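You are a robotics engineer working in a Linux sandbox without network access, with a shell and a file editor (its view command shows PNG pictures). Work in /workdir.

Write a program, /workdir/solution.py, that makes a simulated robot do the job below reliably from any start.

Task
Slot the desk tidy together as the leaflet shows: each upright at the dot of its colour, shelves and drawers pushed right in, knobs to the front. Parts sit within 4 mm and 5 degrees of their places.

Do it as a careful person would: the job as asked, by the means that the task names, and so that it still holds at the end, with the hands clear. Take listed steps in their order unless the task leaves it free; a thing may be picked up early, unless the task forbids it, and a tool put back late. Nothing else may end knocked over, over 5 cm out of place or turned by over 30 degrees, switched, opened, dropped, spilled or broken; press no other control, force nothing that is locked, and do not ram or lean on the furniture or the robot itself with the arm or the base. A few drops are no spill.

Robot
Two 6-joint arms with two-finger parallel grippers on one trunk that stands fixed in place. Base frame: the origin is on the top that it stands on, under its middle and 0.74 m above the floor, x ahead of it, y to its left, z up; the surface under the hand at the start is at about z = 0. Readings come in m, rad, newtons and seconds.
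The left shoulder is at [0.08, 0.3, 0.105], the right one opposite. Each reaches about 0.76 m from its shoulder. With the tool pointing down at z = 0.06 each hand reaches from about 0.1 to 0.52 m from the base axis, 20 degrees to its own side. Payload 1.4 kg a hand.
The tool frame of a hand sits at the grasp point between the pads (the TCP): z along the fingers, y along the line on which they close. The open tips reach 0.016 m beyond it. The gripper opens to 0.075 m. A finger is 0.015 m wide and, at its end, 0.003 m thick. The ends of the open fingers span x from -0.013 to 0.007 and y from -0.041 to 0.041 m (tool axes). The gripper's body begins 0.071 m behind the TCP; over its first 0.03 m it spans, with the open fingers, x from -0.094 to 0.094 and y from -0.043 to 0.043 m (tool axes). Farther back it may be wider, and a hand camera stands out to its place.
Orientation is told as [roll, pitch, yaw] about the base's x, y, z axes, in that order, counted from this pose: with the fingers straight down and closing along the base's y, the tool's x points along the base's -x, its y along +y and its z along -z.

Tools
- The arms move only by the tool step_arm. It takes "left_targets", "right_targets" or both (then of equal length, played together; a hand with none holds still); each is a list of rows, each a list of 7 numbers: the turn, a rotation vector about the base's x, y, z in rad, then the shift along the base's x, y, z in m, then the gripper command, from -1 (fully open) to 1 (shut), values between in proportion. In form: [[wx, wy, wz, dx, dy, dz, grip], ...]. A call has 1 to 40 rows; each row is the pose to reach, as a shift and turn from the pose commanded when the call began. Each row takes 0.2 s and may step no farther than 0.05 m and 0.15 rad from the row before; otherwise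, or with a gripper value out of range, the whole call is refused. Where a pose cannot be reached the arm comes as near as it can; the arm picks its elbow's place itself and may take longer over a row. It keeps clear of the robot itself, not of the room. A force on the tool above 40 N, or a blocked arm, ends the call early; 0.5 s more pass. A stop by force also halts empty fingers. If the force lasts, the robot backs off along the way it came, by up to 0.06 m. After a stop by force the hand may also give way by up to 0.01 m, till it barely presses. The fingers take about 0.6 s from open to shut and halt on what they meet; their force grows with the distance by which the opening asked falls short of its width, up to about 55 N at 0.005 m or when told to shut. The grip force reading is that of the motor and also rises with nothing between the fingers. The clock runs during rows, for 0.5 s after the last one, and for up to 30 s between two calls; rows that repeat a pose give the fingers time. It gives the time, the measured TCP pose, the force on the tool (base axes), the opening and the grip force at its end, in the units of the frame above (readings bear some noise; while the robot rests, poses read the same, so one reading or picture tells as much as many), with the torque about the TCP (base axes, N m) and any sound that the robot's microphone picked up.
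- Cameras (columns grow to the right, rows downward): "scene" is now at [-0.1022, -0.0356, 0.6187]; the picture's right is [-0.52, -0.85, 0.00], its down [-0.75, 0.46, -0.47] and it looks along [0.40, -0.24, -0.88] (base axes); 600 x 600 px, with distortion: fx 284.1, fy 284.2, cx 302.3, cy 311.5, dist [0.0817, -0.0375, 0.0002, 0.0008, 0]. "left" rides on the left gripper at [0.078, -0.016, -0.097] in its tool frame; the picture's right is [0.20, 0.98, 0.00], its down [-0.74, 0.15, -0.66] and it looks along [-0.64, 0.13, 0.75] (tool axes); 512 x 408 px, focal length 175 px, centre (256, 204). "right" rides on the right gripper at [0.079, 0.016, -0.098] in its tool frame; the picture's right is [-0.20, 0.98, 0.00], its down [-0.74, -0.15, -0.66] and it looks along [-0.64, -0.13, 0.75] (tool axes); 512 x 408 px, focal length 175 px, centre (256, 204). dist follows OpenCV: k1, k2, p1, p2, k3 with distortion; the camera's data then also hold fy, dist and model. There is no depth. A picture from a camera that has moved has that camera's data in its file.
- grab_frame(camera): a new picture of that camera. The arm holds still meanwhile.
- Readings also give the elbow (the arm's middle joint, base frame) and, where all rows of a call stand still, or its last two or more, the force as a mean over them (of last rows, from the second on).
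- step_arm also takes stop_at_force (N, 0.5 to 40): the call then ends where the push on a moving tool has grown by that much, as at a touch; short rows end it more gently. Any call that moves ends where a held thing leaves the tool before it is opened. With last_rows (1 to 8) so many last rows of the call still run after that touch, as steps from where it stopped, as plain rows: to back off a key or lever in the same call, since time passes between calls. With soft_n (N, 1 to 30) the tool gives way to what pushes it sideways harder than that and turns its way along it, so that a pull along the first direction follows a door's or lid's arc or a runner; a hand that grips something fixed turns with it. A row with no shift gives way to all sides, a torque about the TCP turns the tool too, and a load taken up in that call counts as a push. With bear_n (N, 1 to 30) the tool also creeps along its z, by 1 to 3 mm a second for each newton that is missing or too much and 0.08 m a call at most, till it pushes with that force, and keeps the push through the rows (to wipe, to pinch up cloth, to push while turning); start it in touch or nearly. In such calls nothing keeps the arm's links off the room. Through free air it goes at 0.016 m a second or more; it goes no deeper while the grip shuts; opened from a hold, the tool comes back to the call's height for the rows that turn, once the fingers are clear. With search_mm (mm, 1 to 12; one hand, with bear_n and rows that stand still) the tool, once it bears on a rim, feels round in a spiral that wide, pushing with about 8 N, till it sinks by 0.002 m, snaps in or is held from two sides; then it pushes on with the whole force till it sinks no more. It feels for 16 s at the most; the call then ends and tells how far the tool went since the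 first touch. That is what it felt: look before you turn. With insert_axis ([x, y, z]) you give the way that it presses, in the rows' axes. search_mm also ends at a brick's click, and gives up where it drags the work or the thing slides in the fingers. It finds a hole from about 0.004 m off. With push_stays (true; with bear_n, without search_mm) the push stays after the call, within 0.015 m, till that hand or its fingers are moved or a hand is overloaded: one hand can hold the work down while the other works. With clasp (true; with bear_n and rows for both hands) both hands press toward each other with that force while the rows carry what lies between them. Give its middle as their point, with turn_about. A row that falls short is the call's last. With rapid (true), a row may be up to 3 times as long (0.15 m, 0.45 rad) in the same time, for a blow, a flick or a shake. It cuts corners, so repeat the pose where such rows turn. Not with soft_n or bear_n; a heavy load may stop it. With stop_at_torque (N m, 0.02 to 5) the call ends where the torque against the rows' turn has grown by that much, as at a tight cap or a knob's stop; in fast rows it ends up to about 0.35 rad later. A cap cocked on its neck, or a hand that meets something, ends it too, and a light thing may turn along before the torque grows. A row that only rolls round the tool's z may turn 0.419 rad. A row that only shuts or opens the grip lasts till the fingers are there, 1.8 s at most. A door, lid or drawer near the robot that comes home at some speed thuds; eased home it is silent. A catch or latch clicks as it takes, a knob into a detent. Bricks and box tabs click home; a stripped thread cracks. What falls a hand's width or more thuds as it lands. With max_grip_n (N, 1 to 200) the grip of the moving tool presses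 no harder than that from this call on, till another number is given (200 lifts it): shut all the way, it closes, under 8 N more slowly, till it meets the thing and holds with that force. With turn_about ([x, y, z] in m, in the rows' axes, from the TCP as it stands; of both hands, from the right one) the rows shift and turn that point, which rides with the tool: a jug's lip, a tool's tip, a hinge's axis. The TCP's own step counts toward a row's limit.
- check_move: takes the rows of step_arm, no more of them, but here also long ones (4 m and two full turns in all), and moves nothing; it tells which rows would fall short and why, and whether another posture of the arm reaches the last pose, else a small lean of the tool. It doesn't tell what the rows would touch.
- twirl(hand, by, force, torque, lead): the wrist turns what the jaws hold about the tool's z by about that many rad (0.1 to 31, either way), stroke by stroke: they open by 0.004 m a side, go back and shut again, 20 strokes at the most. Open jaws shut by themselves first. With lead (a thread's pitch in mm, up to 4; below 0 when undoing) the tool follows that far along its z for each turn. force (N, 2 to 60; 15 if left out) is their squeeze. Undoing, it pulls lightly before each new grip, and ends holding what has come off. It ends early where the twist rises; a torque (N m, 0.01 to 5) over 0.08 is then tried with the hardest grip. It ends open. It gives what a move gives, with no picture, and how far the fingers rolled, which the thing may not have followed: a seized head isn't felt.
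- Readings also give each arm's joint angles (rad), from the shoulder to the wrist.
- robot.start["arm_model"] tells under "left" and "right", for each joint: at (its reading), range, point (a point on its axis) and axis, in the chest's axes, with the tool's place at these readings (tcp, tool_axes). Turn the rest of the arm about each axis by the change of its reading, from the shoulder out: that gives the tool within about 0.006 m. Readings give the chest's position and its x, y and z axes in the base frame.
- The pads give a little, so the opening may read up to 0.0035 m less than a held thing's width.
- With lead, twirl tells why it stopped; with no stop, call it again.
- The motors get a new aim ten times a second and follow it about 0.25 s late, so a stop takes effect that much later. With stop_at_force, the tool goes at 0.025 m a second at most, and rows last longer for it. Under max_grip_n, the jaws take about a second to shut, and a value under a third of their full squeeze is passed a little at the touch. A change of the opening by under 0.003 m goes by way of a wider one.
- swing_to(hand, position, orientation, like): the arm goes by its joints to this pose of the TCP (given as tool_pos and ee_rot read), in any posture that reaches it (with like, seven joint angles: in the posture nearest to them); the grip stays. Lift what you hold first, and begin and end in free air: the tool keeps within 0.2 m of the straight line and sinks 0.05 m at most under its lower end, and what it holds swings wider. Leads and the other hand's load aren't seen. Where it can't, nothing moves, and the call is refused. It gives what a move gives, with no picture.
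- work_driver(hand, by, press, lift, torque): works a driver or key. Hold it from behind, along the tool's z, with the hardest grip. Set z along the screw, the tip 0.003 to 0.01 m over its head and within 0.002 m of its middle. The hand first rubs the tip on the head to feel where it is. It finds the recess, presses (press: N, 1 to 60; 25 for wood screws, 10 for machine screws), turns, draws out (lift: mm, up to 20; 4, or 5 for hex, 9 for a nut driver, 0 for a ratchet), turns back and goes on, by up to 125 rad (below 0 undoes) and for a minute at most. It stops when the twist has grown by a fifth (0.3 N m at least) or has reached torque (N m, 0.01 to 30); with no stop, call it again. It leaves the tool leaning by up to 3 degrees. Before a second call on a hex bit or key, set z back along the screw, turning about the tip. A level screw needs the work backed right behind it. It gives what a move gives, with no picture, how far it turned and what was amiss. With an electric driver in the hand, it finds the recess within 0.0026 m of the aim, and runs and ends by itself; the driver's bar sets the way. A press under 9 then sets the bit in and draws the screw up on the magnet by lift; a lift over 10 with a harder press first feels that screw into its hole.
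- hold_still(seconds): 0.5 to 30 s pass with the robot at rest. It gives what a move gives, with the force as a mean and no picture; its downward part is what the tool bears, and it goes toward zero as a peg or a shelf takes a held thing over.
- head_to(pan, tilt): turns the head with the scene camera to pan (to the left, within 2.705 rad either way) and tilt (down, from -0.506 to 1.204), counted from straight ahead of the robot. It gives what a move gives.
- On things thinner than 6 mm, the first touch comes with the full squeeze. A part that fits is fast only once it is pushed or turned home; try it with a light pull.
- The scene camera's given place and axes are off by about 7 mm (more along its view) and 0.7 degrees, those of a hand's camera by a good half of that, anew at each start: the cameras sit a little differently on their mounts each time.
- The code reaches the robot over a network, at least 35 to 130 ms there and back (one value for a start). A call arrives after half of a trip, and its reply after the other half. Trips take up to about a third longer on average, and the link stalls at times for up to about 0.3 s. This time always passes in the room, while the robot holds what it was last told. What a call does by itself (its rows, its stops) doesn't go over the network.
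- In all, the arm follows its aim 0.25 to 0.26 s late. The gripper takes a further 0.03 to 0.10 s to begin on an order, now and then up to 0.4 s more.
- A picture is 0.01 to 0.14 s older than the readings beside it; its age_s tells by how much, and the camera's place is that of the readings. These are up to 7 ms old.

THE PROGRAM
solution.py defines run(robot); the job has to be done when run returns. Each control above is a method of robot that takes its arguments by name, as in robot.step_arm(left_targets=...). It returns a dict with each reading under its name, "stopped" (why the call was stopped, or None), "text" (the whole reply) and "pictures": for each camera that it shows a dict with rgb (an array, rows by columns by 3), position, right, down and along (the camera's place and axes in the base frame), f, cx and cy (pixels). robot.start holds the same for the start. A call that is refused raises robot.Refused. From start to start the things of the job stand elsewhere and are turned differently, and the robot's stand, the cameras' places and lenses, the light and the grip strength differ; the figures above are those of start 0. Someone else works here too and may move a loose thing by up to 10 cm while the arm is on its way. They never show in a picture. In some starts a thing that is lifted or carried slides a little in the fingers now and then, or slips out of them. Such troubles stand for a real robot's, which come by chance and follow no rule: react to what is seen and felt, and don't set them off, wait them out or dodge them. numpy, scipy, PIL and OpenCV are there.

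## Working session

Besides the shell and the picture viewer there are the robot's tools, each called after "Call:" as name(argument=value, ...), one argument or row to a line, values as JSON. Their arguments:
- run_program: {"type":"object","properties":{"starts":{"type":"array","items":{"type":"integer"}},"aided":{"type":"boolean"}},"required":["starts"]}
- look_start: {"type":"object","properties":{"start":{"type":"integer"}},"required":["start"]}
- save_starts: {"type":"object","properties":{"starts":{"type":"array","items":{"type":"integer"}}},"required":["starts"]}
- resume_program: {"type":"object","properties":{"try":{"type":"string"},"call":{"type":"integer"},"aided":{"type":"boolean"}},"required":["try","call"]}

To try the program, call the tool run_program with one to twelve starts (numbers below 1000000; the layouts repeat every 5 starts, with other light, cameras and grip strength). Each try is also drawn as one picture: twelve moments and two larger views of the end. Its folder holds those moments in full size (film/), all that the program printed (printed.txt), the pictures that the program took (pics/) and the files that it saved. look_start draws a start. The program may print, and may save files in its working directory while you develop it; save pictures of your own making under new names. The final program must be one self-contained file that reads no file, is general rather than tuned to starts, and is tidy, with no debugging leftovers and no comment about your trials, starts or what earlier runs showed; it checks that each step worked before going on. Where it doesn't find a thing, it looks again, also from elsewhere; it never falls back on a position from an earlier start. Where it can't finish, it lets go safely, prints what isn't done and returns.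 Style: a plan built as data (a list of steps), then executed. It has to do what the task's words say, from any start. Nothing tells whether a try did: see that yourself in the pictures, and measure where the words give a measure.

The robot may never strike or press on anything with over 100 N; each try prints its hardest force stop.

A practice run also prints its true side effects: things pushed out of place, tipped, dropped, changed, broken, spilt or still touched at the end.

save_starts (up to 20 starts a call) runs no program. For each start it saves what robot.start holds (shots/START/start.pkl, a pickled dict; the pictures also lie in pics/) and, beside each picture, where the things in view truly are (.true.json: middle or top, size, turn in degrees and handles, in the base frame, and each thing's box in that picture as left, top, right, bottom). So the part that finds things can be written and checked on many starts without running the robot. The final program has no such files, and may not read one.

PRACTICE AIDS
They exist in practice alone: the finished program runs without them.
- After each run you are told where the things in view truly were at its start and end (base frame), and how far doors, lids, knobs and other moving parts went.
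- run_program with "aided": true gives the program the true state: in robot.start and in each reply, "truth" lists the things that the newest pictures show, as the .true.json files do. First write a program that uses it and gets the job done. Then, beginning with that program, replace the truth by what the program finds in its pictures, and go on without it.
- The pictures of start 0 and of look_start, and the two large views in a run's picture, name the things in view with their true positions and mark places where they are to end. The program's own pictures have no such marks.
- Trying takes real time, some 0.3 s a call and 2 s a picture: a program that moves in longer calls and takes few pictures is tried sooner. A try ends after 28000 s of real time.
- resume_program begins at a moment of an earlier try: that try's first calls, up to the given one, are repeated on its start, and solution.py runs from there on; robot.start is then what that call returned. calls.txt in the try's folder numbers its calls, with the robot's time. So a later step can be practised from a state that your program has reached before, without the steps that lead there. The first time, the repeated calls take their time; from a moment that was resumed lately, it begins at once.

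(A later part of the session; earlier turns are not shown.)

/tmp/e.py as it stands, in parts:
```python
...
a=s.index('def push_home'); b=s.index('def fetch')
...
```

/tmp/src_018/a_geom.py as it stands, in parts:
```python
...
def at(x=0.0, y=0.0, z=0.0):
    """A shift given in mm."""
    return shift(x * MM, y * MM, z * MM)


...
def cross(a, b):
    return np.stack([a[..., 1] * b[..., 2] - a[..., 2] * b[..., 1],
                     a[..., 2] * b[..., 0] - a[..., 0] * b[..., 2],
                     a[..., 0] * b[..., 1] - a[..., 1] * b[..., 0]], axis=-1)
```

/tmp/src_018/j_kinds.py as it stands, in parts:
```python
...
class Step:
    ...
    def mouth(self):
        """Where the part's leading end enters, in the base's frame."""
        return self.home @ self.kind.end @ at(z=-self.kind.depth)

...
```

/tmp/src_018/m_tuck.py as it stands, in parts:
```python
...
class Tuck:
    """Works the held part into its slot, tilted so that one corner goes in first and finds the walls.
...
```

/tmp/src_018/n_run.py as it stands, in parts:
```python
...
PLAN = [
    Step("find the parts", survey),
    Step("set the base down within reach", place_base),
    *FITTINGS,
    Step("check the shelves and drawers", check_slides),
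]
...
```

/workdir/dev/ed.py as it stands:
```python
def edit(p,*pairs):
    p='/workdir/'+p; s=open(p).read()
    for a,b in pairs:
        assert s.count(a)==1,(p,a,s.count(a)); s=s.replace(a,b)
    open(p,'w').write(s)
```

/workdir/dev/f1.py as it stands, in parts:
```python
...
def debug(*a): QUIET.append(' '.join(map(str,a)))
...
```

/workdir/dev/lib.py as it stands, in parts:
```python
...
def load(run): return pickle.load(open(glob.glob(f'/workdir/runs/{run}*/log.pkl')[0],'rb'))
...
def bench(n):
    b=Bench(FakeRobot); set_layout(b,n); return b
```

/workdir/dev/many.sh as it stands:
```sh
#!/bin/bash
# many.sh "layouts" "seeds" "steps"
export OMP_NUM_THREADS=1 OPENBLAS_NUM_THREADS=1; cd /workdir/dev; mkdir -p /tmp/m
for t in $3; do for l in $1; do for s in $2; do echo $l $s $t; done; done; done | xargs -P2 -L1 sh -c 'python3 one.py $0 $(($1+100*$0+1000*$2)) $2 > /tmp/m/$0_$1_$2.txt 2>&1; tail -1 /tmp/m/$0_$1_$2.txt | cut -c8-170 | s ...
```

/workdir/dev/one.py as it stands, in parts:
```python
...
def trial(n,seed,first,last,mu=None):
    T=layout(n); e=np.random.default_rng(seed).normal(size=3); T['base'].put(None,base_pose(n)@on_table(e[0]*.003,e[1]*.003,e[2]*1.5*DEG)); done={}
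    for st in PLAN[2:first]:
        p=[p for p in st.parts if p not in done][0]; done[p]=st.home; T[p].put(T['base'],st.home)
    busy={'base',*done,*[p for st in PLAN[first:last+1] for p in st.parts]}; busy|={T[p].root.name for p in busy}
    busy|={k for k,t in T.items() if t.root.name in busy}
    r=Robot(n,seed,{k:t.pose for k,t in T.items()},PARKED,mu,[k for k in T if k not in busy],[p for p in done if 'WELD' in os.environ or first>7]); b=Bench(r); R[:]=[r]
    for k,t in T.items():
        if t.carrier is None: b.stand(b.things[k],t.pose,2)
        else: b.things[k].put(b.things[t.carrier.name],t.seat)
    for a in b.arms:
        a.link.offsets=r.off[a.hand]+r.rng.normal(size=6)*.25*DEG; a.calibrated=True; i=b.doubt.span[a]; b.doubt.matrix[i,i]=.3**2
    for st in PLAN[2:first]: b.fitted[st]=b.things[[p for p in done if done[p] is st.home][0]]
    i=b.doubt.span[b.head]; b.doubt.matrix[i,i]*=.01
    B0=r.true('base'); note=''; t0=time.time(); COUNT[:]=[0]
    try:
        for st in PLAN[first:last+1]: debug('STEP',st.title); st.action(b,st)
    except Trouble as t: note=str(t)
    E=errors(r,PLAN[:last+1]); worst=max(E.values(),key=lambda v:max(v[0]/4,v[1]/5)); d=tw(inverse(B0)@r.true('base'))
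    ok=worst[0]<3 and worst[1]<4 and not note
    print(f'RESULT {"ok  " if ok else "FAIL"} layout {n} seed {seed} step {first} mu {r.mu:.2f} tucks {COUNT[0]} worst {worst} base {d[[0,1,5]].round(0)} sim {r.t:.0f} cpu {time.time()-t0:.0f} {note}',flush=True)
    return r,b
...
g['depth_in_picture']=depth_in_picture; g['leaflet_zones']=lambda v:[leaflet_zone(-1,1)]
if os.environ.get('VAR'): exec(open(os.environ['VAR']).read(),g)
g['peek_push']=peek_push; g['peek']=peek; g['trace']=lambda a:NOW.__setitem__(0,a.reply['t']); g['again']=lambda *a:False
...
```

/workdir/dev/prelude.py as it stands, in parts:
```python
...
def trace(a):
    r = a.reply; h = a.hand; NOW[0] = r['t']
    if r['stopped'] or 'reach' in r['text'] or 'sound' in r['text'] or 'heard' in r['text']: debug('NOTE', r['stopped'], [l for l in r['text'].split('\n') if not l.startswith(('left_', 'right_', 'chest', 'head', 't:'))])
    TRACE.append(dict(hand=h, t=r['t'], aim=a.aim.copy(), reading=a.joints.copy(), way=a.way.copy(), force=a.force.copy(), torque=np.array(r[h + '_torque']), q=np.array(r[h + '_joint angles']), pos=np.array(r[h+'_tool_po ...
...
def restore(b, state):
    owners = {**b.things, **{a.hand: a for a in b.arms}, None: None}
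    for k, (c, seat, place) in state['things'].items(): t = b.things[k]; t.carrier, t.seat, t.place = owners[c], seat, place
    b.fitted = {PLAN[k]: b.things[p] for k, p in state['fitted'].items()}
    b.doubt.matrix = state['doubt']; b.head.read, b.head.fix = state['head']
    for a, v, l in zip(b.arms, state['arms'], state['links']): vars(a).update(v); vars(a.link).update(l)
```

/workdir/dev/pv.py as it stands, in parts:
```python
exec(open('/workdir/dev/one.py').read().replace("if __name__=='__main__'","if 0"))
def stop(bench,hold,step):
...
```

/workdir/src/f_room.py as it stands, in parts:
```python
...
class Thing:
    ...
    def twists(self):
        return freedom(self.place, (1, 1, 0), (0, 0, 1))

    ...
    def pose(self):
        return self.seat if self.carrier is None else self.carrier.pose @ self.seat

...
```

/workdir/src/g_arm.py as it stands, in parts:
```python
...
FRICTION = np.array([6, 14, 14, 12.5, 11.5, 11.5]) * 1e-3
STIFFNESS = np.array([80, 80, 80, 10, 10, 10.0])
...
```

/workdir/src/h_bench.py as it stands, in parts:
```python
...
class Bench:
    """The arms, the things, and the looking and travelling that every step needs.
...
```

```bash
cd /workdir; for s in 12 13; do grep -n "STEP 14" -A600 runs/018_start$s/debug.txt | grep -E "== tuck|  > |hold " | sed 's/^[0-9]*-//; s/\[ */[/g; s/ *\]/]/g; s/  */ /g' | cut -c1-120 | head -32; echo; done;  grep -E "== tuck|  > |hold " /tmp/m/6_1_14.txt | sed 's/\[ */[/g; s/ *\]/]/g; s/  */ /g' | cut -c1-230 | head -8; grep -n "STEP 12" -A600 runs/018_start11/debug.txt | grep -E "== tuck|  > (hover|touch|slide|untilt|sink)|hold " | sed 's/^[0-9]*-//; s/\[ */[/g; s/ *\]/]/g; s/  */ /g' | cut -c1-120 | head -14
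```

```text
1756.0 hold push in the purple drawer purple drawer right 0 56 0.25
1784.0 == tuck purple drawer 0 [1 1 1]
1790.4 > hover [-1.93 -4.84 -6.02 4.99 5. 0.02] F [-0.7 -0.1 0.7] seen 
1792.2 > touch [-1.75 -6.26 2.27 4.91 5.02 -0.06] F [1.8 1.9 -3.] seen 
1795.8 > slide [6.92 3.76 -1.28 3.97 4.85 1.1] F [-1.6 0. 0.] seen 
1798.4 == tuck purple drawer 1 [-1 1 1]
1805.0 > hover [-1.36 -4.63 -5.71 4.84 4.82 0.09] F [-2.2 2. -1.3] seen 
1806.8 > touch [-1.83 -4.63 2.3 5. 5.07 -0.18] F [-3.2 1.4 -1.7] seen 
1810.4 > slide [3.79 0.35 3.19 5.05 4.97 0.21] F [-2.1 -1.8 -0.2] seen 
1812.4 > untilt [2.18 -0.88 9.86 5.59 2.35 -0.52] F [1.7 -2.3 -0.9] seen 
1814.8 > work in [1.04 -0.48 14.56 0.84 0.74 -0.34] F [-1.8 1.1 -1.5] seen 
1817.2 > work in [1.3 -2.87 21.34 1.05 0.73 0.11] F [1. 0.4 -0.7] seen 
1819.6 > work in [0.74 -3.36 30.01 0.62 0.83 -0.09] F [-0.3 0.4 -0.9] seen 
1822.0 > work in [0.24 -3.6 40.06 0.36 0.68 -0.04] F [1.1 -0.2 -0.4] seen 
1824.5 > work in [0.6 -3.31 53.26 0.51 0.61 0.14] F [0.6 0.2 -0.4] seen 
1826.9 > work in [0.44 -3.78 59.57 0.4 0.58 0.01] F [0.1 0.6 0.1] seen 
1826.9 > check [0.93 -2.53 58.97 -0.21 0.49 0.18] F [0.1 0.6 0.1] seen 
1865.7 > nudge 65.7 [1.5 -0.9 -0.3]
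1868.1 > nudge 74.7 [0.7 -1. -1.2]
1870.5 > nudge 83.4 [0.2 -1.5 -1.8]
1873.0 > nudge 89.0 [-1.4 0.5 -0.5]
1875.4 > nudge 88.8 [-2.2 0.6 0.3]
1877.8 > nudge 88.7 [-2.2 0.6 1.3]

1776.4 hold push in the purple drawer purple drawer right 0 56 0.25
1801.2 == tuck purple drawer 0 [1 1 1]
1806.7 > hover [-2.12 -4.54 -5.47 4.9 5.24 0.14] F [-1.9 -0.7 1.6] seen 
1808.5 > touch [-2.21 -6.31 2.79 5. 4.93 -0.11] F [1.2 2.3 -2.8] seen 
1812.2 > slide [2.03 2.06 0.88 4.49 5.04 0.37] F [-3.5 -1.2 0.9] seen 
1814.2 > untilt [5.92 5.51 0.99 3.73 1.43 0.39] F [3.4 0.9 -2.8] seen 
1816.6 > sink [5.91 6.41 1.47 4.02 1.26 0.59] F [2.8 2.2 -3.5] seen 
1819.0 > sink [5.67 6.09 1.79 4.02 1.29 0.64] F [1.8 3.4 -2.5] seen 
1821.6 == tuck purple drawer 1 [-1 1 1]
1829.1 > hover [-1.63 -4.9 -6.08 4.84 4.91 -0.05] F [-3. 1. -0.9] seen 
1830.9 > touch [-1.04 -4.69 1.58 5.24 4.75 0.2] F [-1.8 1.3 -2.2] seen 
1834.5 > slide [3.47 0.96 1.56 5.07 4.7 0.2] F [-0.8 -1.3 -0.7] seen 
1836.5 > untilt [2.5 -0.16 7.35 5.77 1.95 -0.5] F [2.5 -2.3 0.4] seen 
1839.0 > work in [1.8 0.13 12.19 2.08 0.14 -0.31] F [-2.9 1.9 -1.8] seen 
1841.4 > work in [1.33 -2.73 18.3 1.04 0.6 0.27] F [-0.5 -0.1 -0.2] seen 
1843.8 > work in [1.21 -3.74 24.82 0.68 0.43 0.11] F [1.1 0.3 0.1] seen 
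1846.2 > work in [0.93 -3.58 33.7 0.55 0.49 0.25] F [2.1 1. 0.7] seen 
1848.7 > work in [0.98 -2.92 43.88 0.14 0.45 0.4] F [0.5 0.7 0.] seen 
1851.1 > work in [0.52 -2.71 57.03 0.29 0.49 0.23] F [0.5 -0.2 -1.] seen 
1851.1 > check [0.43 -2.62 56.51 -0.03 0.72 0.11] F [0.5 -0.2 -1.] seen 
1904.0 > nudge 62.9 [1.3 -1.5 -1.3]
1906.4 > nudge 71.8 [-0.2 -1.3 -0.6]
1908.8 > nudge 79.4 [0.5 -0.8 -0.9]
1911.2 > nudge 87.2 [0.5 -0.8 -0.9]
1913.6 > nudge 88.6 [-1. -0.9 0.4]
1916.1 > nudge 88.9 [-2. -0.2 0.3]

 0.0 hold stand the back board in the base back board left 0 14 0.15
 0.0 hold stand the red upright at its dot red upright right 3 14 0.22
 0.0 hold stand the yellow upright at its dot yellow upright right 3 14 0.22
 0.0 hold stand the green upright at its dot green upright right 2 14 0.23
 0.0 hold stand the blue upright at its dot blue upright right 2 14 0.23
 0.0 hold slot the panda rail over the uprights panda rail left 4 14 0.1
 0.0 hold slide the lemon panel down the middle lemon panel left 2 84 0.14
 0.0 hold push in the left shelf shelf 1 left 1 42 0.09
1493.7 hold push in the pink drawer pink drawer right 0 40 0.13
1523.8 hold push in the pink drawer pink drawer right 0 40 0.13
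1550.5 == tuck pink drawer 0 [1 1 1]
1562.6 > hover [-1.28 -4.89 -6.06 4.75 4.72 0.01] F [1.5 1.6 -0.] seen 
1564.4 > touch [1.2 -5.64 0.64 4.91 4.89 0.37] F [1.6 0.9 -2.8] seen 
1567.9 > slide [2.21 -2.74 1.09 4.91 5.02 0.1] F [-2.1 -0.8 -0.7] seen 
1569.9 > untilt [1.28 -2.73 5.39 4.86 1.87 -0.7] F [1.7 1.5 -2.6] seen 
1572.2 > sink [2.49 -2.64 6.75 4.59 1.61 -0.01] F [1.6 0.5 -3.8] seen 
1703.7 hold push in the mint drawer mint drawer right 1 58 0.23
1735.2 == tuck mint drawer 0 [1 1 1]
1747.3 > hover [-1.35 -4.13 -6.66 4.84 4.98 0.24] F [0.5 2. 0.1] seen 
1749.1 > touch [-3.46 -6.73 2.84 5.31 5.02 -0.35] F [0.6 -0. -3.6] seen 
1752.6 > slide [2.55 1.35 -0.17 4.43 4.49 0.] F [-1.4 -3.4 0.1] seen 
1754.6 > untilt [0.82 0.35 4.39 4.92 1.79 -0.39] F [1.3 1.2 -3.2] seen 
```

```bash
cd /workdir; for f in 6_1 2_2; do grep -E "STEP" -A300 /tmp/m/${f}_14.txt | grep -E "== tuck|  > |hold " | sed 's/\[ */[/g; s/ *\]/]/g; s/  */ /g' | cut -c1-230 | head -8; done; python3 - <<'EOF'
import pickle,numpy as np
np.set_printoptions(precision=1,suppress=True,linewidth=170)
for run,t0,t1 in (('018_start12',1789,1812.5),('018_start11',1876,1884.5)):
    T=pickle.load(open(f'/workdir/runs/{run}/trace.pkl','rb'))
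    for e in T:
        if t0<e['t']<t1: print(round(e['t'],1),(e['reading']*1000)[:], 'aim-read',((e['aim']-e['reading'])*1000))
EOF
```

```text
 0.0 hold push in the purple drawer purple drawer right 0 56 0.25
 20.9 == tuck purple drawer 0 [1 1 1]
 25.1 > hover [-2.1 -4.9 -6.1 5. 5. -0.] true [-1.6 -5.2 -5.5 5.3 5.2 -0.3]
 26.9 > touch [-1.7 -3.8 1.9 4.7 5. 0.1] true [-1. -3.7 2.5 3.7 4.6 -0.7]
 30.5 > slide [1.1 0.9 1.6 4.6 5.1 0.3] true [0.4 -0.4 2.5 5.6 5.1 -1.] blue@[1. -27. 0.][-0.8 -0.2 0.2] blue@[1. -27. 0.][-0.8 -0.2 0.2] shelf@[1. -0. 0.][-0.1 -0.7 -0.4]
 32.5 > untilt [1.3 1.7 4.3 4.6 1.6 0.1] true [0.6 -0.8 5.3 6.2 1.8 -0.4] shelf@[1. -0. 0.][-0. -0.3 -0.3] shelf@[1. -0. 0.][-0. -0.3 -0.3] blue@[1. -35. 0.][-0.3 -0.1 -0.]
 34.9 > sink [1. 1.4 8.3 4.9 1.6 -0.] true [0.3 -1.3 9.3 6.7 1.8 -0.9] blue@[1. -35. 0.][-0.5 0.1 -0.3] shelf@[1. -0. 0.][-0.1 -0.3 -0.2] shelf@[1. -0. 0.][-0.1 -0.3 -0.2]
 37.3 > work in [0.6 1.5 14.3 1.3 0.1 -0.] true [-0. -1.3 15.9 3.5 0.5 -1.2]
 0.0 hold push in the purple drawer purple drawer right 2 46 0.22
 21.1 == tuck purple drawer 0 [1 1 1]
 25.3 > hover [-2.1 -5. -6.1 5. 5. -0.] true [-2. -4.8 -5.4 5.1 4.9 -0.1]
 27.1 > touch [-2.1 -5.6 2.5 5. 5. -0.1] true [-2.5 -5.4 3.1 5.3 4.8 -0.3] shelf@[-2. -39. 0.][0.1 -0. -0.2] shelf@[-2. -39. 0.][0.1 -0. -0.2]
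 30.7 > slide [1.1 -0.3 1.9 4.8 5. 0.1] true [0.8 -0.4 2.6 5.6 5. -0.] shelf@[1. -0. 0.][-0.2 -0.5 -0.2] shelf@[1. -0. 0.][-0.2 -0.5 -0.2] shelf@[1. -0. 0.][-0.2 -0.5 -0.2]
 32.7 > untilt [1.2 -0.6 5.3 4.8 1.4 -0.1] true [0.8 -0.8 6. 5.7 1.5 -0.2] blue@[1. -35. 0.][-0.7 0.3 -0.1] blue@[1. -35. 0.][-0.7 0.3 -0.1] shelf@[1. -0. 0.][0.2 -0.6 -0.3]
 35.1 > sink [1.1 -1.5 12.1 5.6 1.4 -0.] true [0.6 -1.7 12.8 6.6 1.4 -0.3] blue@[1. -35. 0.][-0.8 -0.1 -0.4]
 37.5 > work in [0.2 -3.3 20.8 1.1 -0.3 -0.2] true [0. -3.2 21.9 2. -0.4 -0.5]
1789.4 [1220.9  -55.1 2066.9  693.6 1962.9  796. ] aim-read [  5.5 -11.8 -12.   13.   11.1   9.8]
1790.4 [1222.7  -57.3 2068.9  692.2 1961.5  796.8] aim-read [  3.8  -9.8  13.4 -13.9 -12.6   9.1]
1792.2 [1197.7  -42.6 2049.4  687.1 1950.1  772.2] aim-read [ -4.   13.1 -11.  -20.8 -10.8  -9.6]
1793.4 [1197.6  -43.  2049.5  687.4 1950.   772.1] aim-read [ -2.5   6.9  -1.9 -14.3   3.5  -4.8]
1795.8 [1190.   -44.7 2082.3  680.7 1949.2  768.2] aim-read [-8.4 -0.9 18.   3.  -1.  -6.5]
1796.8 [1189.7  -45.  2082.7  678.8 1950.4  767.2] aim-read [ 0.3  0.3 -0.5  1.9 -1.3  1. ]
1798.4 [1210.9  -61.1 2095.3  693.2 1959.1  789.3] aim-read [ 11.  -14.2  19.4  13.4  14.1  15.7]
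1800.2 [1276.7    9.2 1991.3  799.8 2039.9 1035.9] aim-read [ -2.7  14.4 -16.2  10.    4.1   3.6]
1801.6 [1265.4   22.4 1980.   797.8 2027.7 1031.4] aim-read [ -3.7  13.5 -15.7 -14.4  -8.7 -11.6]
1805.0 [1255.4   27.6 1976.8  791.6 2025.4 1017.6] aim-read [ -1.3   8.6 -12.9 -11.8  16.7  -4.3]
1806.8 [1236.8   45.7 1959.5  785.5 2025.7 1000.9] aim-read [ -7.3   6.9 -11.6 -18.3 -15.6 -14.1]
1808.0 [1237.2   45.3 1959.2  785.2 2027.6 1000.7] aim-read [ -6.5   0.3  -2.1 -11.   -2.   -8. ]
1810.4 [1242.8   63.  1962.6  761.2 2024.2 1006. ] aim-read [  3.9   8.   19.1 -29.4 -23.9   0. ]
1812.4 [1217.9   52.9 1975.3  729.2 2017.7  925.8] aim-read [ -7.4 -15.4  23.3 -37.9 -30.9 -22.8]
1876.2 [1085.5  -24.4 2050.8  456.1 1718.7  330.7] aim-read [  7.7 -13.6 -12.2   8.8   8.2   8.2]
1877.2 [1087.8  -26.1 2053.4  453.1 1713.8  333.9] aim-read [  5.3 -11.9  17.3 -11.8  -7.4   5. ]
1878.9 [1080.    -3.  2027.   450.7 1711.5  328.7] aim-read [ -5.4  19.7 -19.4  -3.8 -10.3 -13.9]
1880.1 [1082.2   -2.3 2025.1  452.9 1714.5  329. ] aim-read [ -4.7  13.4 -11.1  -8.6  -2.8  -8.5]
1882.4 [1068.1    0.5 2050.1  450.3 1711.9  321.7] aim-read [-9.4 20.5 17.2 -2.  11.3 -8.8]
1884.4 [1081.7    8.9 2045.5  447.1 1756.6  375.9] aim-read [  0.4  17.7 -10.  -16.7   6.3  10.8]
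```

```bash
cd /workdir; cat > dev/c6.py <<'EOF'
exec(open('/workdir/dev/lib.py').read())
for run in ('018_start11','018_start12','018_start13'):
  T=pickle.load(open(f'/workdir/runs/{run}/trace.pkl','rb')); L=open(f'/workdir/runs/{run}/debug.txt').read().split('\n')
  for k in (3,5,9,11,12,13,14):
    st=PLAN[k]; b=Bench(FakeRobot); restore(b,pickle.load(open(f'/workdir/runs/{run}/state{k}.pkl','rb')))
    i=[i for i,l in enumerate(L) if f'STEP {k} ' in l][0]; t=[float(l.split()[0]) for l in L[i:] if '> touch' in l][0]
    e=min(T,key=lambda e:abs(e['t']-t)); a=b.arms[e['hand']=='right']; M=b.base.pose@st.mouth; p=M[:3,3]
    J=a.link.twists(e['reading']); Jp=M[:3,:3].T@(J[:3]+cross(J[3:].T,p).T)
    C=Jp/STIFFNESS@Jp.T*1000
    print(run[-2:],k,e['hand'][0],'C',C[0].round(1),C[1,1:].round(1),C[2,2].round(1),' band mm u',(abs(Jp[0])*FRICTION*1000).round(1),'v',(abs(Jp[1])*FRICTION*1000).round(1),'w',(abs(Jp[2])*FRICTION*1000).round(1))
EOF
python3 dev/c6.py | sed 's/\[ */[/g; s/ *\]/]/g; s/  */ /g'
```

```text
Traceback (most recent call last):
  File "/workdir/dev/c6.py", line 5, in <module>
    st=PLAN[k]; b=Bench(FakeRobot); restore(b,pickle.load(open(f'/workdir/runs/{run}/state{k}.pkl','rb')))
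                                    ~~~~~~~^^^^^^^^^^^^^^^^^^^^^^^^^^^^^^^^^^^^^^^^^^^^^^^^^^^^^^^^^^^^^^^
  File "<string>", line 58, in restore
KeyError: 'links'
```

```bash
cd /workdir; sed -i "s/restore(b,pickle.load(open(f'\/workdir\/runs\/{run}\/state{k}.pkl','rb')))/S=pickle.load(open(f'\/workdir\/runs\/{run}\/state{k}.pkl','rb')); b.base.put(None,S['things']['base'][1])/" dev/c6.py; python3 dev/c6.py | sed 's/\[ */[/g; s/ *\]/]/g; s/  */ /g'
```

```text
11 3 r C [13.8 1. 3.] [9.1 7.2] 9.4 band mm u [3. 0.6 2.4 1.9 2.8 1.7] v [1.3 1. 4.1 3.2 0.9 0.3] w [0. 7.2 6.1 2.3 0.4 0.1]
11 5 r C [12. -0. 1.6] [13.7 6.4] 6.1 band mm u [2.8 0.2 0.8 0.7 3. 1.6] v [0.6 1.2 4.7 4.3 0.6 0.1] w [0. 6.4 5.3 1.6 0.1 0.1]
11 9 l C [1.8 0.6 -1.4] [8. 1.1] 4.7 band mm u [0. 2.9 3.1 0.4 0.9 0.] v [0.1 0.6 4.1 3.2 0.8 0.3] w [1.4 0.1 1.2 1. 2.1 0.1]
11 11 l C [2.5 0.7 -1.] [6.9 0.3] 4.5 band mm u [0. 4.6 3.4 0.1 0.7 0.] v [0.3 0. 3.5 3.1 0.1 0.2] w [2.1 0. 0.2 0.1 2. 0.1]
11 12 r C [8.7 1.8 -0.5] [6.9 -4.6] 5.5 band mm u [2.5 0.6 3. 2. 2.1 0.1] v [0. 6.4 5.2 1.7 1. 0.3] w [1.5 0.7 3.3 2.2 1.1 0.3]
11 13 r C [8.2 1.5 -0.8] [8.5 -5.9] 5.3 band mm u [2.5 0.4 2. 1.2 2.5 0.1] v [0. 5.7 5.9 2.4 0.6 0.3] w [0.7 0.8 4.2 2.4 0.5 0.3]
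11 14 r C [7.8 1.2 -0.7] [7.4 -5.4] 6.0 band mm u [2.5 0.1 1.6 1.2 2.4 0.] v [0. 5.8 5.8 2.1 0.6 0.2] w [0.7 0.3 3.7 2.7 0.6 0.3]
12 3 r C [14.4 -0.9 4.3] [7.3 4.6] 8.1 band mm u [2.2 1. 4. 3.2 2.2 1.5] v [2.4 0.6 2.2 1.8 1.9 0.2] w [0. 7.1 5.6 1.9 0.9 0.1]
12 5 r C [13.6 1.5 3.7] [11.6 5.3] 5.6 band mm u [2.1 0.8 3.1 2.8 2.6 1.2] v [1.6 0.9 3.6 3.3 2. 0.3] w [0. 5.9 5.3 1.6 0.3 0.]
12 9 l C [2.7 1.3 -2.1] [7.3 -0.2] 3.5 band mm u [0. 3. 3.8 0.3 1.2 0.] v [0.9 0.6 4.1 3. 0.4 0.4] w [1.2 0.1 0.8 0.5 1.9 0.]
12 11 l C [4. 0.9 -2.2] [6.7 0.5] 4.1 band mm u [0. 4.6 3.6 0.1 1.5 0.] v [0.9 0. 3.5 3. 0.1 0.3] w [2.1 0. 0.1 0.1 1.9 0.]
12 12 r C [8.5 2.2 0.4] [6. -3.4] 5.2 band mm u [1.9 0.8 3.9 2.7 1.4 0.3] v [0. 6.2 4.7 1.2 1.3 0.1] w [2.2 0.4 1.9 1.3 1.7 0.2]
12 13 r C [8.3 2.2 0.] [6.5 -3.9] 3.7 band mm u [1.9 0.8 3.9 2.3 1.9 0.2] v [0. 4.8 5.1 1.7 1.4 0.1] w [1.4 0.5 2.4 1.4 1.3 0.1]
12 14 r C [7.8 2. -0.5] [5.5 -3.7] 4.7 band mm u [1.8 0.3 3.2 2.4 1.7 0.2] v [0. 4.9 5.1 1.5 1.1 0.1] w [1.4 0.2 2.4 1.8 1.4 0.1]
13 3 r C [14.8 -0.7 4.4] [7.7 5.] 8.8 band mm u [2.4 1. 3.7 3.1 2.3 1.5] v [2.4 0.7 2.5 2.1 1.8 0.1] w [0. 7.5 5.8 2. 0.9 0.1]
13 5 r C [13.1 1.3 3.3] [12. 5.3] 5.9 band mm u [2.4 0.7 2.7 2.5 2.7 1.2] v [1.6 0.9 3.8 3.5 1.8 0.2] w [0. 6.4 5.2 1.5 0.2 0.1]
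13 9 l C [2.4 1. -1.9] [7.3 0.2] 3.3 band mm u [0. 2.4 3.5 0.1 1.3 0.] v [0.7 0.6 4.1 3. 0.1 0.5] w [1.1 0. 0.1 0.1 1.9 0.]
13 11 l C [3.7 0.7 -2.2] [6.9 0.6] 4.0 band mm u [0. 4.1 3.4 0.1 1.6 0.] v [0.8 0. 3.7 3. 0.1 0.3] w [1.9 0. 0.1 0.1 1.9 0.]
13 12 r C [8.7 2.2 0.4] [6.6 -3.6] 5.5 band mm u [2.1 0.8 3.6 2.6 1.5 0.2] v [0. 6.7 4.9 1.3 1.3 0.1] w [2.2 0.5 2.1 1.5 1.6 0.1]
13 13 r C [8.3 2.2 -0.1] [6.9 -4.3] 4.2 band mm u [2.1 0.7 3.7 2.2 2. 0.1] v [0. 5.4 5.2 1.9 1.2 0.1] w [1.5 0.6 2.8 1.7 1.2 0.1]
13 14 r C [8. 2. -0.4] [6.2 -4.1] 5.1 band mm u [2.1 0.2 3. 2.2 1.9 0.2] v [0. 5.5 5.3 1.6 1. 0.1] w [1.5 0.2 2.7 2. 1.3 0.1]
```

```bash
cd /workdir; cat > dev/p_tmp.py <<'EOF'
from ed import edit
edit('dev/one.py',
("if os.environ.get('VAR')","""BIAS=np.random.default_rng(int(sys.argv[2])+7).normal(size=3)*float(os.environ.get('BIAS',0))
Tuck.mouth=property(lambda t:t.bench.base.pose@t.step.mouth@t.corner@at(*BIAS))
if os.environ.get('QUICK'):
    g['push_home']=lambda *a:None; Bench.stand_back=lambda b:None
if os.environ.get('VAR')"""),
("    ok=worst[0]<3 and worst[1]<4 and not note","    ok=(worst[0]<3 and worst[1]<4 or 'QUICK' in os.environ) and not note"))
EOF
python3 dev/p_tmp.py; cat > dev/sum.sh <<'EOF'
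#!/bin/bash
# sum.sh "layouts" "seeds" "steps": tucks per trial
/workdir/dev/many.sh "$@" | tee /tmp/last.txt | awk '{for(i=1;i<=NF;i++) if($i=="tucks"){n=$(i+1)}; s=s" "n; t+=n; c++; if($1!="ok")f++; if(n==1)o++} END{print "tucks:"s" | mean",t/c,"first",o"/"c,"fail",f+0}'
EOF
chmod +x dev/sum.sh; time BIAS=1.2 QUICK=1 dev/sum.sh "6 2 3" "1 2 3 4 5 6" "14"
```

```text
tucks: 1 1 1 1 1 1 2 4 1 1 1 1 2 1 1 1 2 1 | mean 1.33333 first 14/18 fail 0
real	0m54.057s
user	1m42.479s
sys	0m1.891s
```

```bash
cd /workdir; sed -i "s/\*float(os.environ.get('BIAS',0))$/*float(os.environ.get('BIAS',0))+(0,0,float(os.environ.get('WB',0)))/" dev/one.py; cat > /tmp/vk.py <<'EOF'
import os
for k,v in eval(os.environ['KV']).items():
    kind,f=k.split('.'); object.__setattr__(globals()[kind],f,v)
EOF
export BIAS=1.2 QUICK=1 WB=-1.2 VAR=/tmp/vk.py
for kv in "{}" "{'DRAWER.touch':(3,1.2),'DRAWER.weigh':1.0}" "{'DRAWER.touch':(4,1.2),'DRAWER.weigh':0.7}" "{'DRAWER.touch':(4,1.2),'DRAWER.weigh':1.0,'DRAWER.tilt':(7,7)}" "{'DRAWER.touch':(3,1.8),'DRAWER.weigh':1.5}"; do echo $kv; KV=$kv dev/sum.sh "6 2 3" "1 2 3 4 5 6 7 8" "14"; done
```

```text
{}
tucks: 1 2 1 2 1 2 1 1 2 1 1 2 2 2 1 3 2 1 1 1 2 1 1 2 | mean 1.5 first 13/24 fail 0
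{'DRAWER.touch':(3,1.2),'DRAWER.weigh':1.0}
tucks: 1 1 1 1 1 1 1 1 1 1 1 1 1 2 1 3 1 1 1 1 1 1 1 1 | mean 1.125 first 22/24 fail 0
{'DRAWER.touch':(4,1.2),'DRAWER.weigh':0.7}
tucks: 1 1 1 1 1 1 1 1 1 1 1 1 1 2 1 1 1 1 1 1 1 1 1 1 | mean 1.04167 first 23/24 fail 0
{'DRAWER.touch':(4,1.2),'DRAWER.weigh':1.0,'DRAWER.tilt':(7,7)}
tucks: 1 1 1 1 1 1 1 1 1 1 1 1 1 2 1 1 1 1 1 1 1 1 1 1 | mean 1.04167 first 23/24 fail 0
{'DRAWER.touch':(3,1.8),'DRAWER.weigh':1.5}
tucks: 1 1 1 1 1 1 1 1 1 1 1 1 1 2 1 3 1 1 1 1 1 2 1 1 | mean 1.16667 first 21/24 fail 0
```

```bash
cd /workdir; for s in 11 12 13 14; do grep -E "== tuck" runs/018_start$s/debug.txt | sed -E 's/.*== tuck ([a-z]+ [a-z0-9]+) .*/\1/' | uniq -c | awk '{printf "%s_%s:%s ",$2,$3,$1}'; echo; done; export BIAS=1.2 QUICK=1 WB=-0.5 VAR=/tmp/vk.py; for kv in "{}" "{'DRAWER.touch':(4,1.2),'DRAWER.weigh':0.8,'DRAWER.tilt':(6,6)}"; do echo $kv; KV=$kv dev/sum.sh "6 2 3 4" "1 2 3" "12 13 14"; done
```

```text
back_board:1 red_upright:1 yellow_upright:2 green_upright:3 blue_upright:1 panda_rail:1 lemon_panel:1 shelf_1:1 shelf_2:1 shelf_3:1 pink_drawer:1 mint_drawer:1 purple_drawer:16 
back_board:2 red_upright:2 yellow_upright:1 green_upright:5 blue_upright:3 panda_rail:1 lemon_panel:1 shelf_1:1 shelf_2:1 shelf_3:1 pink_drawer:1 mint_drawer:1 purple_drawer:2 
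back_board:1 red_upright:2 yellow_upright:2 green_upright:1 blue_upright:3 panda_rail:1 lemon_panel:1 shelf_1:3 shelf_2:1 shelf_3:1 pink_drawer:1 mint_drawer:1 purple_drawer:2 
back_board:1 red_upright:1 yellow_upright:1 green_upright:7 blue_upright:1 panda_rail:2 lemon_panel:1 shelf_1:1 shelf_2:1 shelf_3:1 pink_drawer:1 mint_drawer:1 purple_drawer:16 
{}
tucks: 1 1 1 1 1 1 1 1 1 1 1 2 1 1 1 1 1 1 2 1 1 1 1 1 1 1 1 2 1 1 2 1 1 1 1 4 | mean 1.19444 first 31/36 fail 0
{'DRAWER.touch':(4,1.2),'DRAWER.weigh':0.8,'DRAWER.tilt':(6,6)}
tucks: 1 1 1 1 1 1 1 1 1 1 1 1 1 1 1 1 1 1 1 1 1 1 3 2 1 1 1 1 1 1 1 1 1 1 1 1 | mean 1.08333 first 34/36 fail 0
```

```bash
cd /workdir; for s in 11 12 13 14; do echo "#### $s"; awk '/STEP 3 /{o=1} /STEP 7 /{o=0} o' runs/018_start$s/debug.txt | grep -E "== tuck|  > " | sed 's/\[ */[/g; s/ *\]/]/g; s/  */ /g; s/ F .*//' | awk '/== tuck/{printf "\n%s %s %s %s%s%s |",$1,$4,$6,$7,$8,$9; next} {tag=$3; $1="";$2="";$3=""; gsub(/[][]/,""); n=split($0,a," "); k=(a[1]=="in")?1:0; printf " %s(%.0f,%.0f,%.1f)",substr(tag,1,2),a[1+k],a[2+k],a[3+k]}'; echo; done
```

```text
#### 11

232.2 red 0 [111] | ho(-5,-0,-4.9) to(-2,-3,-3.6) sl(1,-0,1.0) un(-2,-0,4.2) si(-0,-2,4.8) si(0,-2,4.9) li(-1,-2,3.4) sw(-1,2,4.3) wo(-1,4,3.7) wo(-1,7,7.5) wo(-1,7,7.7) wo(-1,7,7.6) wo(-0,10,10.3) ch(-1,1,11.6) wo(0,2,11.3) wo(-0,2,11.6) wo(-1,2,11.8) ch(-1,1,12.3)
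329.4 yellow 0 [111] | ho(-3,1,-5.8) to(-3,-4,-3.4) sl(2,-2,-0.4) un(12,-3,-0.6) si(12,-3,-1.6) si(12,-2,-1.8)
355.7 yellow 1 [-111] | ho(-1,-3,-7.1) to(-1,-3,-2.1) sl(4,-3,4.9) un(2,-3,7.0) li(2,-3,6.9) sw(4,1,7.2) wo(3,2,11.7) wo(3,2,13.6) ch(0,1,11.7)
455.8 green 0 [111] | ho(-3,0,-4.8) to(-4,-6,-4.5) sl(8,-4,-0.2)
476.6 green 1 [-111] | ho(-4,-2,-6.3) to(-4,-5,-3.2) sl(5,-3,1.9) un(2,-3,6.3) li(2,-3,6.0) sw(3,5,1.2) wo(4,10,1.5) wo(3,18,1.8) wo(3,26,2.1) ch(-1,24,-0.2)
511.6 green 2 [111] | ho(-2,-1,-5.9) to(-3,-5,-1.4) sl(1,-3,0.5) un(-2,-1,5.8) si(0,-3,7.1) li(-0,-3,6.6) sw(-1,-1,5.8) wo(-3,1,6.9) wo(-3,1,7.3) wo(-3,1,10.1) wo(-2,1,11.6) wo(-1,0,12.4) wo(-1,1,12.7) wo(-1,1,12.9) ch(-1,1,13.8)
612.5 blue 0 [111] | ho(-3,-0,-5.4) to(-4,-5,0.2) sl(2,-2,3.8) un(-1,-0,11.1) li(-0,-1,9.7) sw(-1,-1,10.5) wo(-2,1,15.0) ch(-0,0,14.0)
#### 12

198.6 red 0 [111] | ho(-3,-1,-5.3) to(-8,-3,-5.2) sl(2,-3,0.6) un(9,-0,-0.7) si(10,-2,-1.1) si(9,-3,-1.1)
225.5 red 1 [-111] | ho(-3,-0,-9.8) to(-1,-6,0.2) sl(2,-3,1.0) un(-0,-6,7.6) li(-1,-6,7.1) sw(2,-3,8.2) wo(-0,-1,14.5) ch(-0,1,12.5)
312.9 yellow 0 [111] | ho(-5,0,-5.6) to(-3,-5,-3.2) sl(2,-3,4.4) un(1,-2,5.8) si(2,-3,7.2) li(1,-2,6.6) sw(-0,2,7.4) wo(1,2,4.4) wo(-1,3,11.8) wo(1,1,10.8) wo(1,0,14.0) ch(-0,0,13.5)
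405.8 green 0 [111] | ho(-2,0,-5.2) to(-3,-4,-3.5) sl(2,-2,0.7) un(12,-2,0.3) si(12,-3,0.1) si(11,-3,0.0)
433.2 green 1 [-111] | ho(-2,-2,-5.0) to(1,-6,-2.5) sl(11,-5,-4.5)
452.3 green 2 [111] | ho(-3,-1,-5.8) to(-5,-6,-6.8) sl(5,-3,0.6) un(15,-2,1.1) si(14,-3,0.7) si(12,-2,0.8)
475.6 green 3 [-111] | ho(-4,2,-6.4) to(-2,-4,-0.1) sl(8,-3,-1.9)
496.7 green 4 [111] | ho(-2,0,-6.2) to(-4,-4,-5.3) sl(2,-1,2.1) un(-1,-1,4.1) si(1,-3,5.6) si(1,-3,7.3) li(-0,-3,3.6) sw(-2,1,5.1) wo(-1,0,6.3) wo(-1,0,6.2) wo(-1,1,10.8) wo(-0,0,9.5) wo(-1,1,11.2) wo(-1,0,13.5) ch(-0,0,13.8)
591.3 blue 0 [111] | ho(-5,2,-6.1) to(-6,-6,-7.5) sl(8,-6,-0.9)
610.1 blue 1 [-111] | ho(-2,-1,-7.1) to(-6,-2,-0.2) sl(7,-4,0.3)
631.9 blue 2 [111] | ho(-2,-0,-4.9) to(-3,-5,0.2) sl(0,-5,1.2) un(0,-4,7.5) li(0,-4,6.8) sw(-2,-2,7.5) wo(0,0,12.8) wo(0,-0,13.9) ch(-0,-0,13.9)
#### 13

174.0 red 0 [111] | ho(-2,-1,-4.4) to(-3,-3,-5.4) sl(1,-2,4.2) un(1,0,3.9) si(2,-2,3.0) si(2,-2,6.3) li(1,-1,5.0) sw(-1,3,3.1) wo(3,7,-1.0) wo(3,11,-1.2) wo(6,17,-0.5) ch(5,14,-1.8)
212.3 red 1 [-111] | ho(-3,-1,-6.4) to(-2,-4,4.2) sl(1,-1,4.9) un(-1,-4,8.2) li(-1,-4,7.5) sw(1,1,9.2) wo(-0,4,14.1) ch(0,1,12.3)
303.2 yellow 0 [111] | ho(-3,-0,-5.4) to(-5,-4,-8.1) sl(5,-3,-0.1) un(14,-1,-0.2) si(15,-2,-0.4) si(15,-2,-0.4)
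331.5 yellow 1 [-111] | ho(-4,-1,-6.9) to(-4,-4,-0.3) sl(4,-2,0.6) un(1,-3,7.3) li(1,-3,7.0) sw(3,0,8.1) wo(2,2,10.4) wo(3,3,11.9) wo(3,3,14.2) ch(0,0,13.2)
419.8 green 0 [111] | ho(-2,-0,-4.2) to(-4,-5,-3.9) sl(1,-4,2.9) un(-1,-3,5.5) si(0,-3,7.1) li(-0,-3,5.5) sw(-2,1,7.3) wo(-1,1,6.0) wo(-2,1,10.9) wo(-1,0,10.9) wo(-0,0,12.9) wo(-0,0,13.3) ch(-0,-0,13.8)
511.3 blue 0 [111] | ho(-4,0,-4.8) to(-4,-5,-5.5) sl(7,-4,0.7)
534.7 blue 1 [-111] | ho(-3,-0,-6.5) to(-1,-5,-7.2) sl(9,-4,-1.3)
556.8 blue 2 [111] | ho(-2,-2,-6.9) to(-2,-4,1.2) sl(-1,-4,1.6) un(-1,-3,7.7) li(-1,-3,6.8) sw(-2,-2,8.2) wo(-1,1,13.6) ch(-0,-0,12.9)
#### 14

185.2 red 0 [111] | ho(-5,0,-7.3) to(-4,-4,-0.9) sl(-1,-4,1.1) un(-0,-1,6.7) li(-1,-0,5.6) sw(-2,2,8.3) wo(-0,4,9.0) wo(-0,5,11.8) wo(0,5,14.1) ch(-1,1,12.8)
277.6 yellow 0 [111] | ho(-2,-1,-4.0) to(-2,-3,-2.7) sl(-1,-3,-0.7) un(-1,-1,3.0) si(1,-2,3.8) si(1,-3,4.1) li(0,-2,3.3) sw(-2,1,3.9) wo(-1,2,4.6) wo(-1,2,5.7) wo(-0,2,10.2) wo(-0,2,11.6) wo(-0,1,11.8) wo(-0,1,11.8) wo(-0,2,12.0) ch(-1,2,11.4)
378.4 green 0 [111] | ho(-4,1,-7.8) to(-5,-6,-5.0) sl(4,-4,0.9) un(13,-4,0.3) si(13,-3,0.1) si(13,-3,0.2)
406.1 green 1 [-111] | ho(-3,-0,-5.8) to(-1,-5,-2.6) sl(13,-6,-7.0)
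425.9 green 2 [111] | ho(-3,-1,-6.2) to(-6,-4,-3.3) sl(2,-3,0.2) un(13,-2,0.2) si(12,-2,0.3) si(10,-2,0.3)
449.3 green 3 [-111] | ho(-3,1,-5.4) to(0,-4,-4.3) sl(10,-4,-2.6)
469.9 green 4 [111] | ho(-3,1,-5.9) to(-5,-6,-4.5) sl(6,-3,1.2) un(16,-0,1.4) si(14,-1,1.2) si(13,-3,1.0)
497.2 green 5 [-111] | ho(-2,-2,-6.8) to(-1,-5,-5.4) sl(9,-3,-3.8)
518.8 green 6 [111] | ho(-3,-0,-6.3) to(-5,-4,-1.8) sl(-2,-4,1.3) un(0,-2,7.9) li(0,-2,7.1) sw(-0,-0,8.1) wo(1,1,12.7) wo(1,-0,14.4) ch(0,0,14.1)
603.9 blue 0 [111] | ho(-1,2,-2.3) to(-5,-5,-0.4) sl(-2,-5,0.3) un(-0,-4,5.6) si(0,-5,7.0) li(1,-5,4.8) sw(-1,-0,8.0) wo(0,0,10.9) wo(0,-0,13.4) ch(-0,-0,13.6)
```

```bash
cd /workdir; awk '$1>370 && $1<452' runs/018_start14/debug.txt | grep -E "== tuck|  > |settle" | sed 's/\[ */[/g; s/ *\]/]/g; s/  */ /g' | cut -c1-130; python3 - <<'EOF'
import pickle,numpy as np
np.set_printoptions(precision=1,suppress=True,linewidth=170)
for r in (11,12,13,14):
  for k in (3,5,7,12):
    S=pickle.load(open(f'/workdir/runs/018_start{r}/state{k}.pkl','rb')); print(r,k,[a['band']*1000 for a in S['arms']])
EOF
```

```text
 373.3 settle [-0.78 3.26 -2.11 -2.39 -2.95 0.81] [1. 1. -1. 1. 1. 1.] 1.23
 378.4 == tuck green upright 0 [1 1 1]
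 380.6 settle [1.11 2. -5.07 3.53 -0.37 -1.18] [-1. 1. -1. -1. -1. -1.] 0.8
 382.0 settle [2.4 4.36 -2.44 8.32 0.93 6.86] [-1. 1. 1. -1. -1. -1.] 2.8
 383.0 settle [-1.02 -4.12 1.04 -5.39 0.12 -2.34] [1. 1. -1. 1. -1. 1.] 2.48
 384.1 settle [-1.15 -3.02 3.66 -1.27 0.76 -2.15] [1. -1. -1. -1. -1. -1.] 1.13
 385.1 settle [-0.02 -3.03 3.42 2.11 1.58 -0.06] [1. -1. 1. -1. -1. -1.] 1.7
 386.5 settle [2.4 -8.69 -1.58 -3.76 -0.43 -1.33] [1. -1. 1. -1. 1. -1.] 5.06
 387.6 settle [1.8 -6.96 -2.15 4.75 -4.74 2.35] [1. -1. -1. -1. 1. -1.] 3.81
 388.6 settle [-0.14 -5.4 -2.69 0.04 -1.79 -1.09] [1. -1. -1. 1. -1. 1.] 3.31
 389.6 settle [0.15 4.85 0.47 -3.35 5.83 -1.33] [1. -1. -1. 1. -1. 1.] 2.45
 389.6 > hover [-3.89 1.43 -7.78 6.88 7.34 0.06] F [-0.1 -0.8 2.8] seen 
 393.0 > touch [-5.11 -5.52 -4.95 7.85 7.59 0.33] F [-1.3 -1.2 -0.8] seen 
 396.6 > slide [4.5 -4.25 0.87 7.11 6.35 0.57] F [-2.2 -0.3 -1.6] seen 
 398.6 > untilt [13.22 -3.59 0.31 7.09 0.7 0.17] F [3.6 1.4 2.] seen 
 401.0 > sink [13.39 -3.06 0.15 6.92 0.5 -0.11] F [-1.1 -1.5 -2.2] seen 
 403.5 > sink [12.81 -2.93 0.23 6.8 0.47 0.15] F [-2. -1. -4.4] seen 
 406.1 == tuck green upright 1 [-1 1 1]
 407.7 settle [-1.18 22.68 8.87 -1.24 1.98 8.2] [1. 1. -1. 1. 1. 1.] 12.0
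 408.9 settle [-1.08 -4.93 10.39 -8.1 -1.2 -0.45] [1. 1. 1. -1. 1. 1.] 0.78
 410.5 settle [-0.21 -4.25 -11.08 4.83 -2.33 -2.25] [1. -1. 1. -1. -1. 1.] 4.99
 411.5 settle [0.89 -4.19 -8.57 5.74 0.45 2.77] [1. -1. -1. 1. -1. -1.] 4.14
 412.5 settle [0.56 -4.78 5.38 -3.09 -0.31 -0.13] [1. -1. -1. 1. -1. 1.] 0.61
 414.1 settle [-0.44 -4.81 -2.02 3.74 -1.38 -0.38] [1. -1. 1. -1. -1. -1.] 2.33
 415.1 settle [0.6 -4.33 4.16 -4.34 -0.1 0.92] [1. -1. -1. 1. -1. -1.] 1.0
 416.1 settle [-0.31 0.14 -1.06 2.09 -0.08 0.58] [1. -1. 1. -1. -1. -1.] 0.41
 416.1 > hover [-2.68 -0.2 -5.83 7.05 6.97 -0.04] F [3.8 -3. -0.5] seen 
 419.6 > touch [-1.12 -5.41 -2.63 7.42 6.47 -0.11] F [3.5 -2.2 -1.] seen 
 423.2 > slide [13.04 -5.58 -7.04 7.57 4.26 0.41] F [-3.2 2.2 1.] seen 
 425.9 == tuck green upright 2 [1 1 1]
 427.7 settle [-6.73 -8.97 1.91 -11.32 -11.27 -8.35] [-1. -1. 1. -1. -1. -1.] 5.03
 428.7 settle [1.29 1.03 -1.46 3.51 8.62 1.92] [-1. -1. 1. -1. -1. -1.] 1.74
 430.1 settle [4.66 -0.48 3.23 -2.37 5.65 0.9] [-1. -1. 1. -1. 1. -1.] 0.86
 431.5 settle [2.23 -0.06 -1.49 -0.23 -4.87 0.88] [1. -1. 1. -1. 1. -1.] 2.47
 432.5 settle [-2.12 1.17 -1.75 3.13 -3.47 0.4] [1. -1. -1. -1. -1. -1.] 0.58
 432.5 > hover [-3.31 -1.46 -6.17 7.22 6.96 0.06] F [0.7 0.2 2.] seen 
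 435.9 > touch [-6.45 -4.1 -3.34 7.14 8. 0.16] F [-1. -1.3 -0.8] seen 
 439.6 > slide [2.12 -3.45 0.22 6.63 6.89 0.56] F [-2.3 -1.1 -1.6] seen 
 441.6 > untilt [13.33 -2.04 0.25 6.51 0.46 0.3] F [3.7 2.5 1.2] seen 
 444.0 > sink [11.54 -2.36 0.26 6.52 0.55 0.18] F [-1.3 0.3 -0.4] seen 
 446.4 > sink [10.39 -1.98 0.28 6.53 0.69 0.04] F [-2.6 -1.2 -3.3] seen 
 449.3 == tuck green upright 3 [-1 1 1]
 450.9 settle [-0.52 31.55 -5.87 10.23 7.24 8.3] [1. 1. -1. 1. 1. 1.] 11.61
11 3 [array([ 3.6, 16.3, 14.4, 10.4,  9.3, 11.4]), array([ 6. , 14. , 14. , 12.5, 11.5, 11.5])]
11 5 [array([ 3.6, 16.3, 14.4, 10.4,  9.3, 11.4]), array([ 4.1, 15.1, 12.3, 13.8, 11.3, 10.4])]
11 7 [array([ 3.6, 16.3, 14.4, 10.4,  9.3, 11.4]), array([ 3.6, 14.5, 15.8, 14.2,  8.3, 10.5])]
11 12 [array([ 3.9, 11.7, 16.2, 13.2,  8.2, 12.5]), array([ 3.6, 14.5, 17.7, 13.8,  8.3,  9.2])]
12 3 [array([ 4.7, 16.7, 16.2, 12.1,  8.8, 10.5]), array([ 6. , 14. , 14. , 12.5, 11.5, 11.5])]
12 5 [array([ 4.7, 16.7, 16.2, 12.1,  8.8, 10.5]), array([ 3.7,  8.7, 15.4, 16.8, 11. ,  9.7])]
12 7 [array([ 4.7, 16.7, 16.2, 12.1,  8.8, 10.5]), array([ 3.6, 11.4, 15. , 12.9, 10.2,  8.7])]
12 12 [array([ 4.9, 11.8, 16.6, 11.8,  9.9, 11.6]), array([ 4. , 11.6, 15.1, 14.4, 11.6,  9.1])]
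13 3 [array([ 4.5, 16.2, 14.8, 11.8, 10.1, 10.3]), array([ 6. , 14. , 14. , 12.5, 11.5, 11.5])]
13 5 [array([ 4.5, 16.2, 14.8, 11.8, 10.1, 10.3]), array([ 3.6, 10.8, 17. , 15.1, 12.3,  8.8])]
13 7 [array([ 4.5, 16.2, 14.8, 11.8, 10.1, 10.3]), array([ 3.6, 11.8, 17.9, 15.8, 11.4,  9.1])]
13 12 [array([ 5.5, 10.9, 16.2, 12.6, 13.3, 12.3]), array([ 4.1, 11.9, 15.8, 16. , 12. ,  9.2])]
14 3 [array([ 4.4, 17.2, 12.9,  9.1, 10.3,  8.5]), array([ 6. , 14. , 14. , 12.5, 11.5, 11.5])]
14 5 [array([ 4.4, 17.2, 12.9,  9.1, 10.3,  8.5]), array([ 3.6,  8.8, 14.7, 12.8, 10.1,  8. ])]
14 7 [array([ 4.4, 17.2, 12.9,  9.1, 10.3,  8.5]), array([ 3.6,  9.1, 15.4, 13.6,  9.5,  7.9])]
14 12 [array([ 3.6, 14.2, 12.4, 13.8, 13.7, 10.7]), array([ 3.8,  9.4, 14.4, 13. , 10.4,  8.7])]
```

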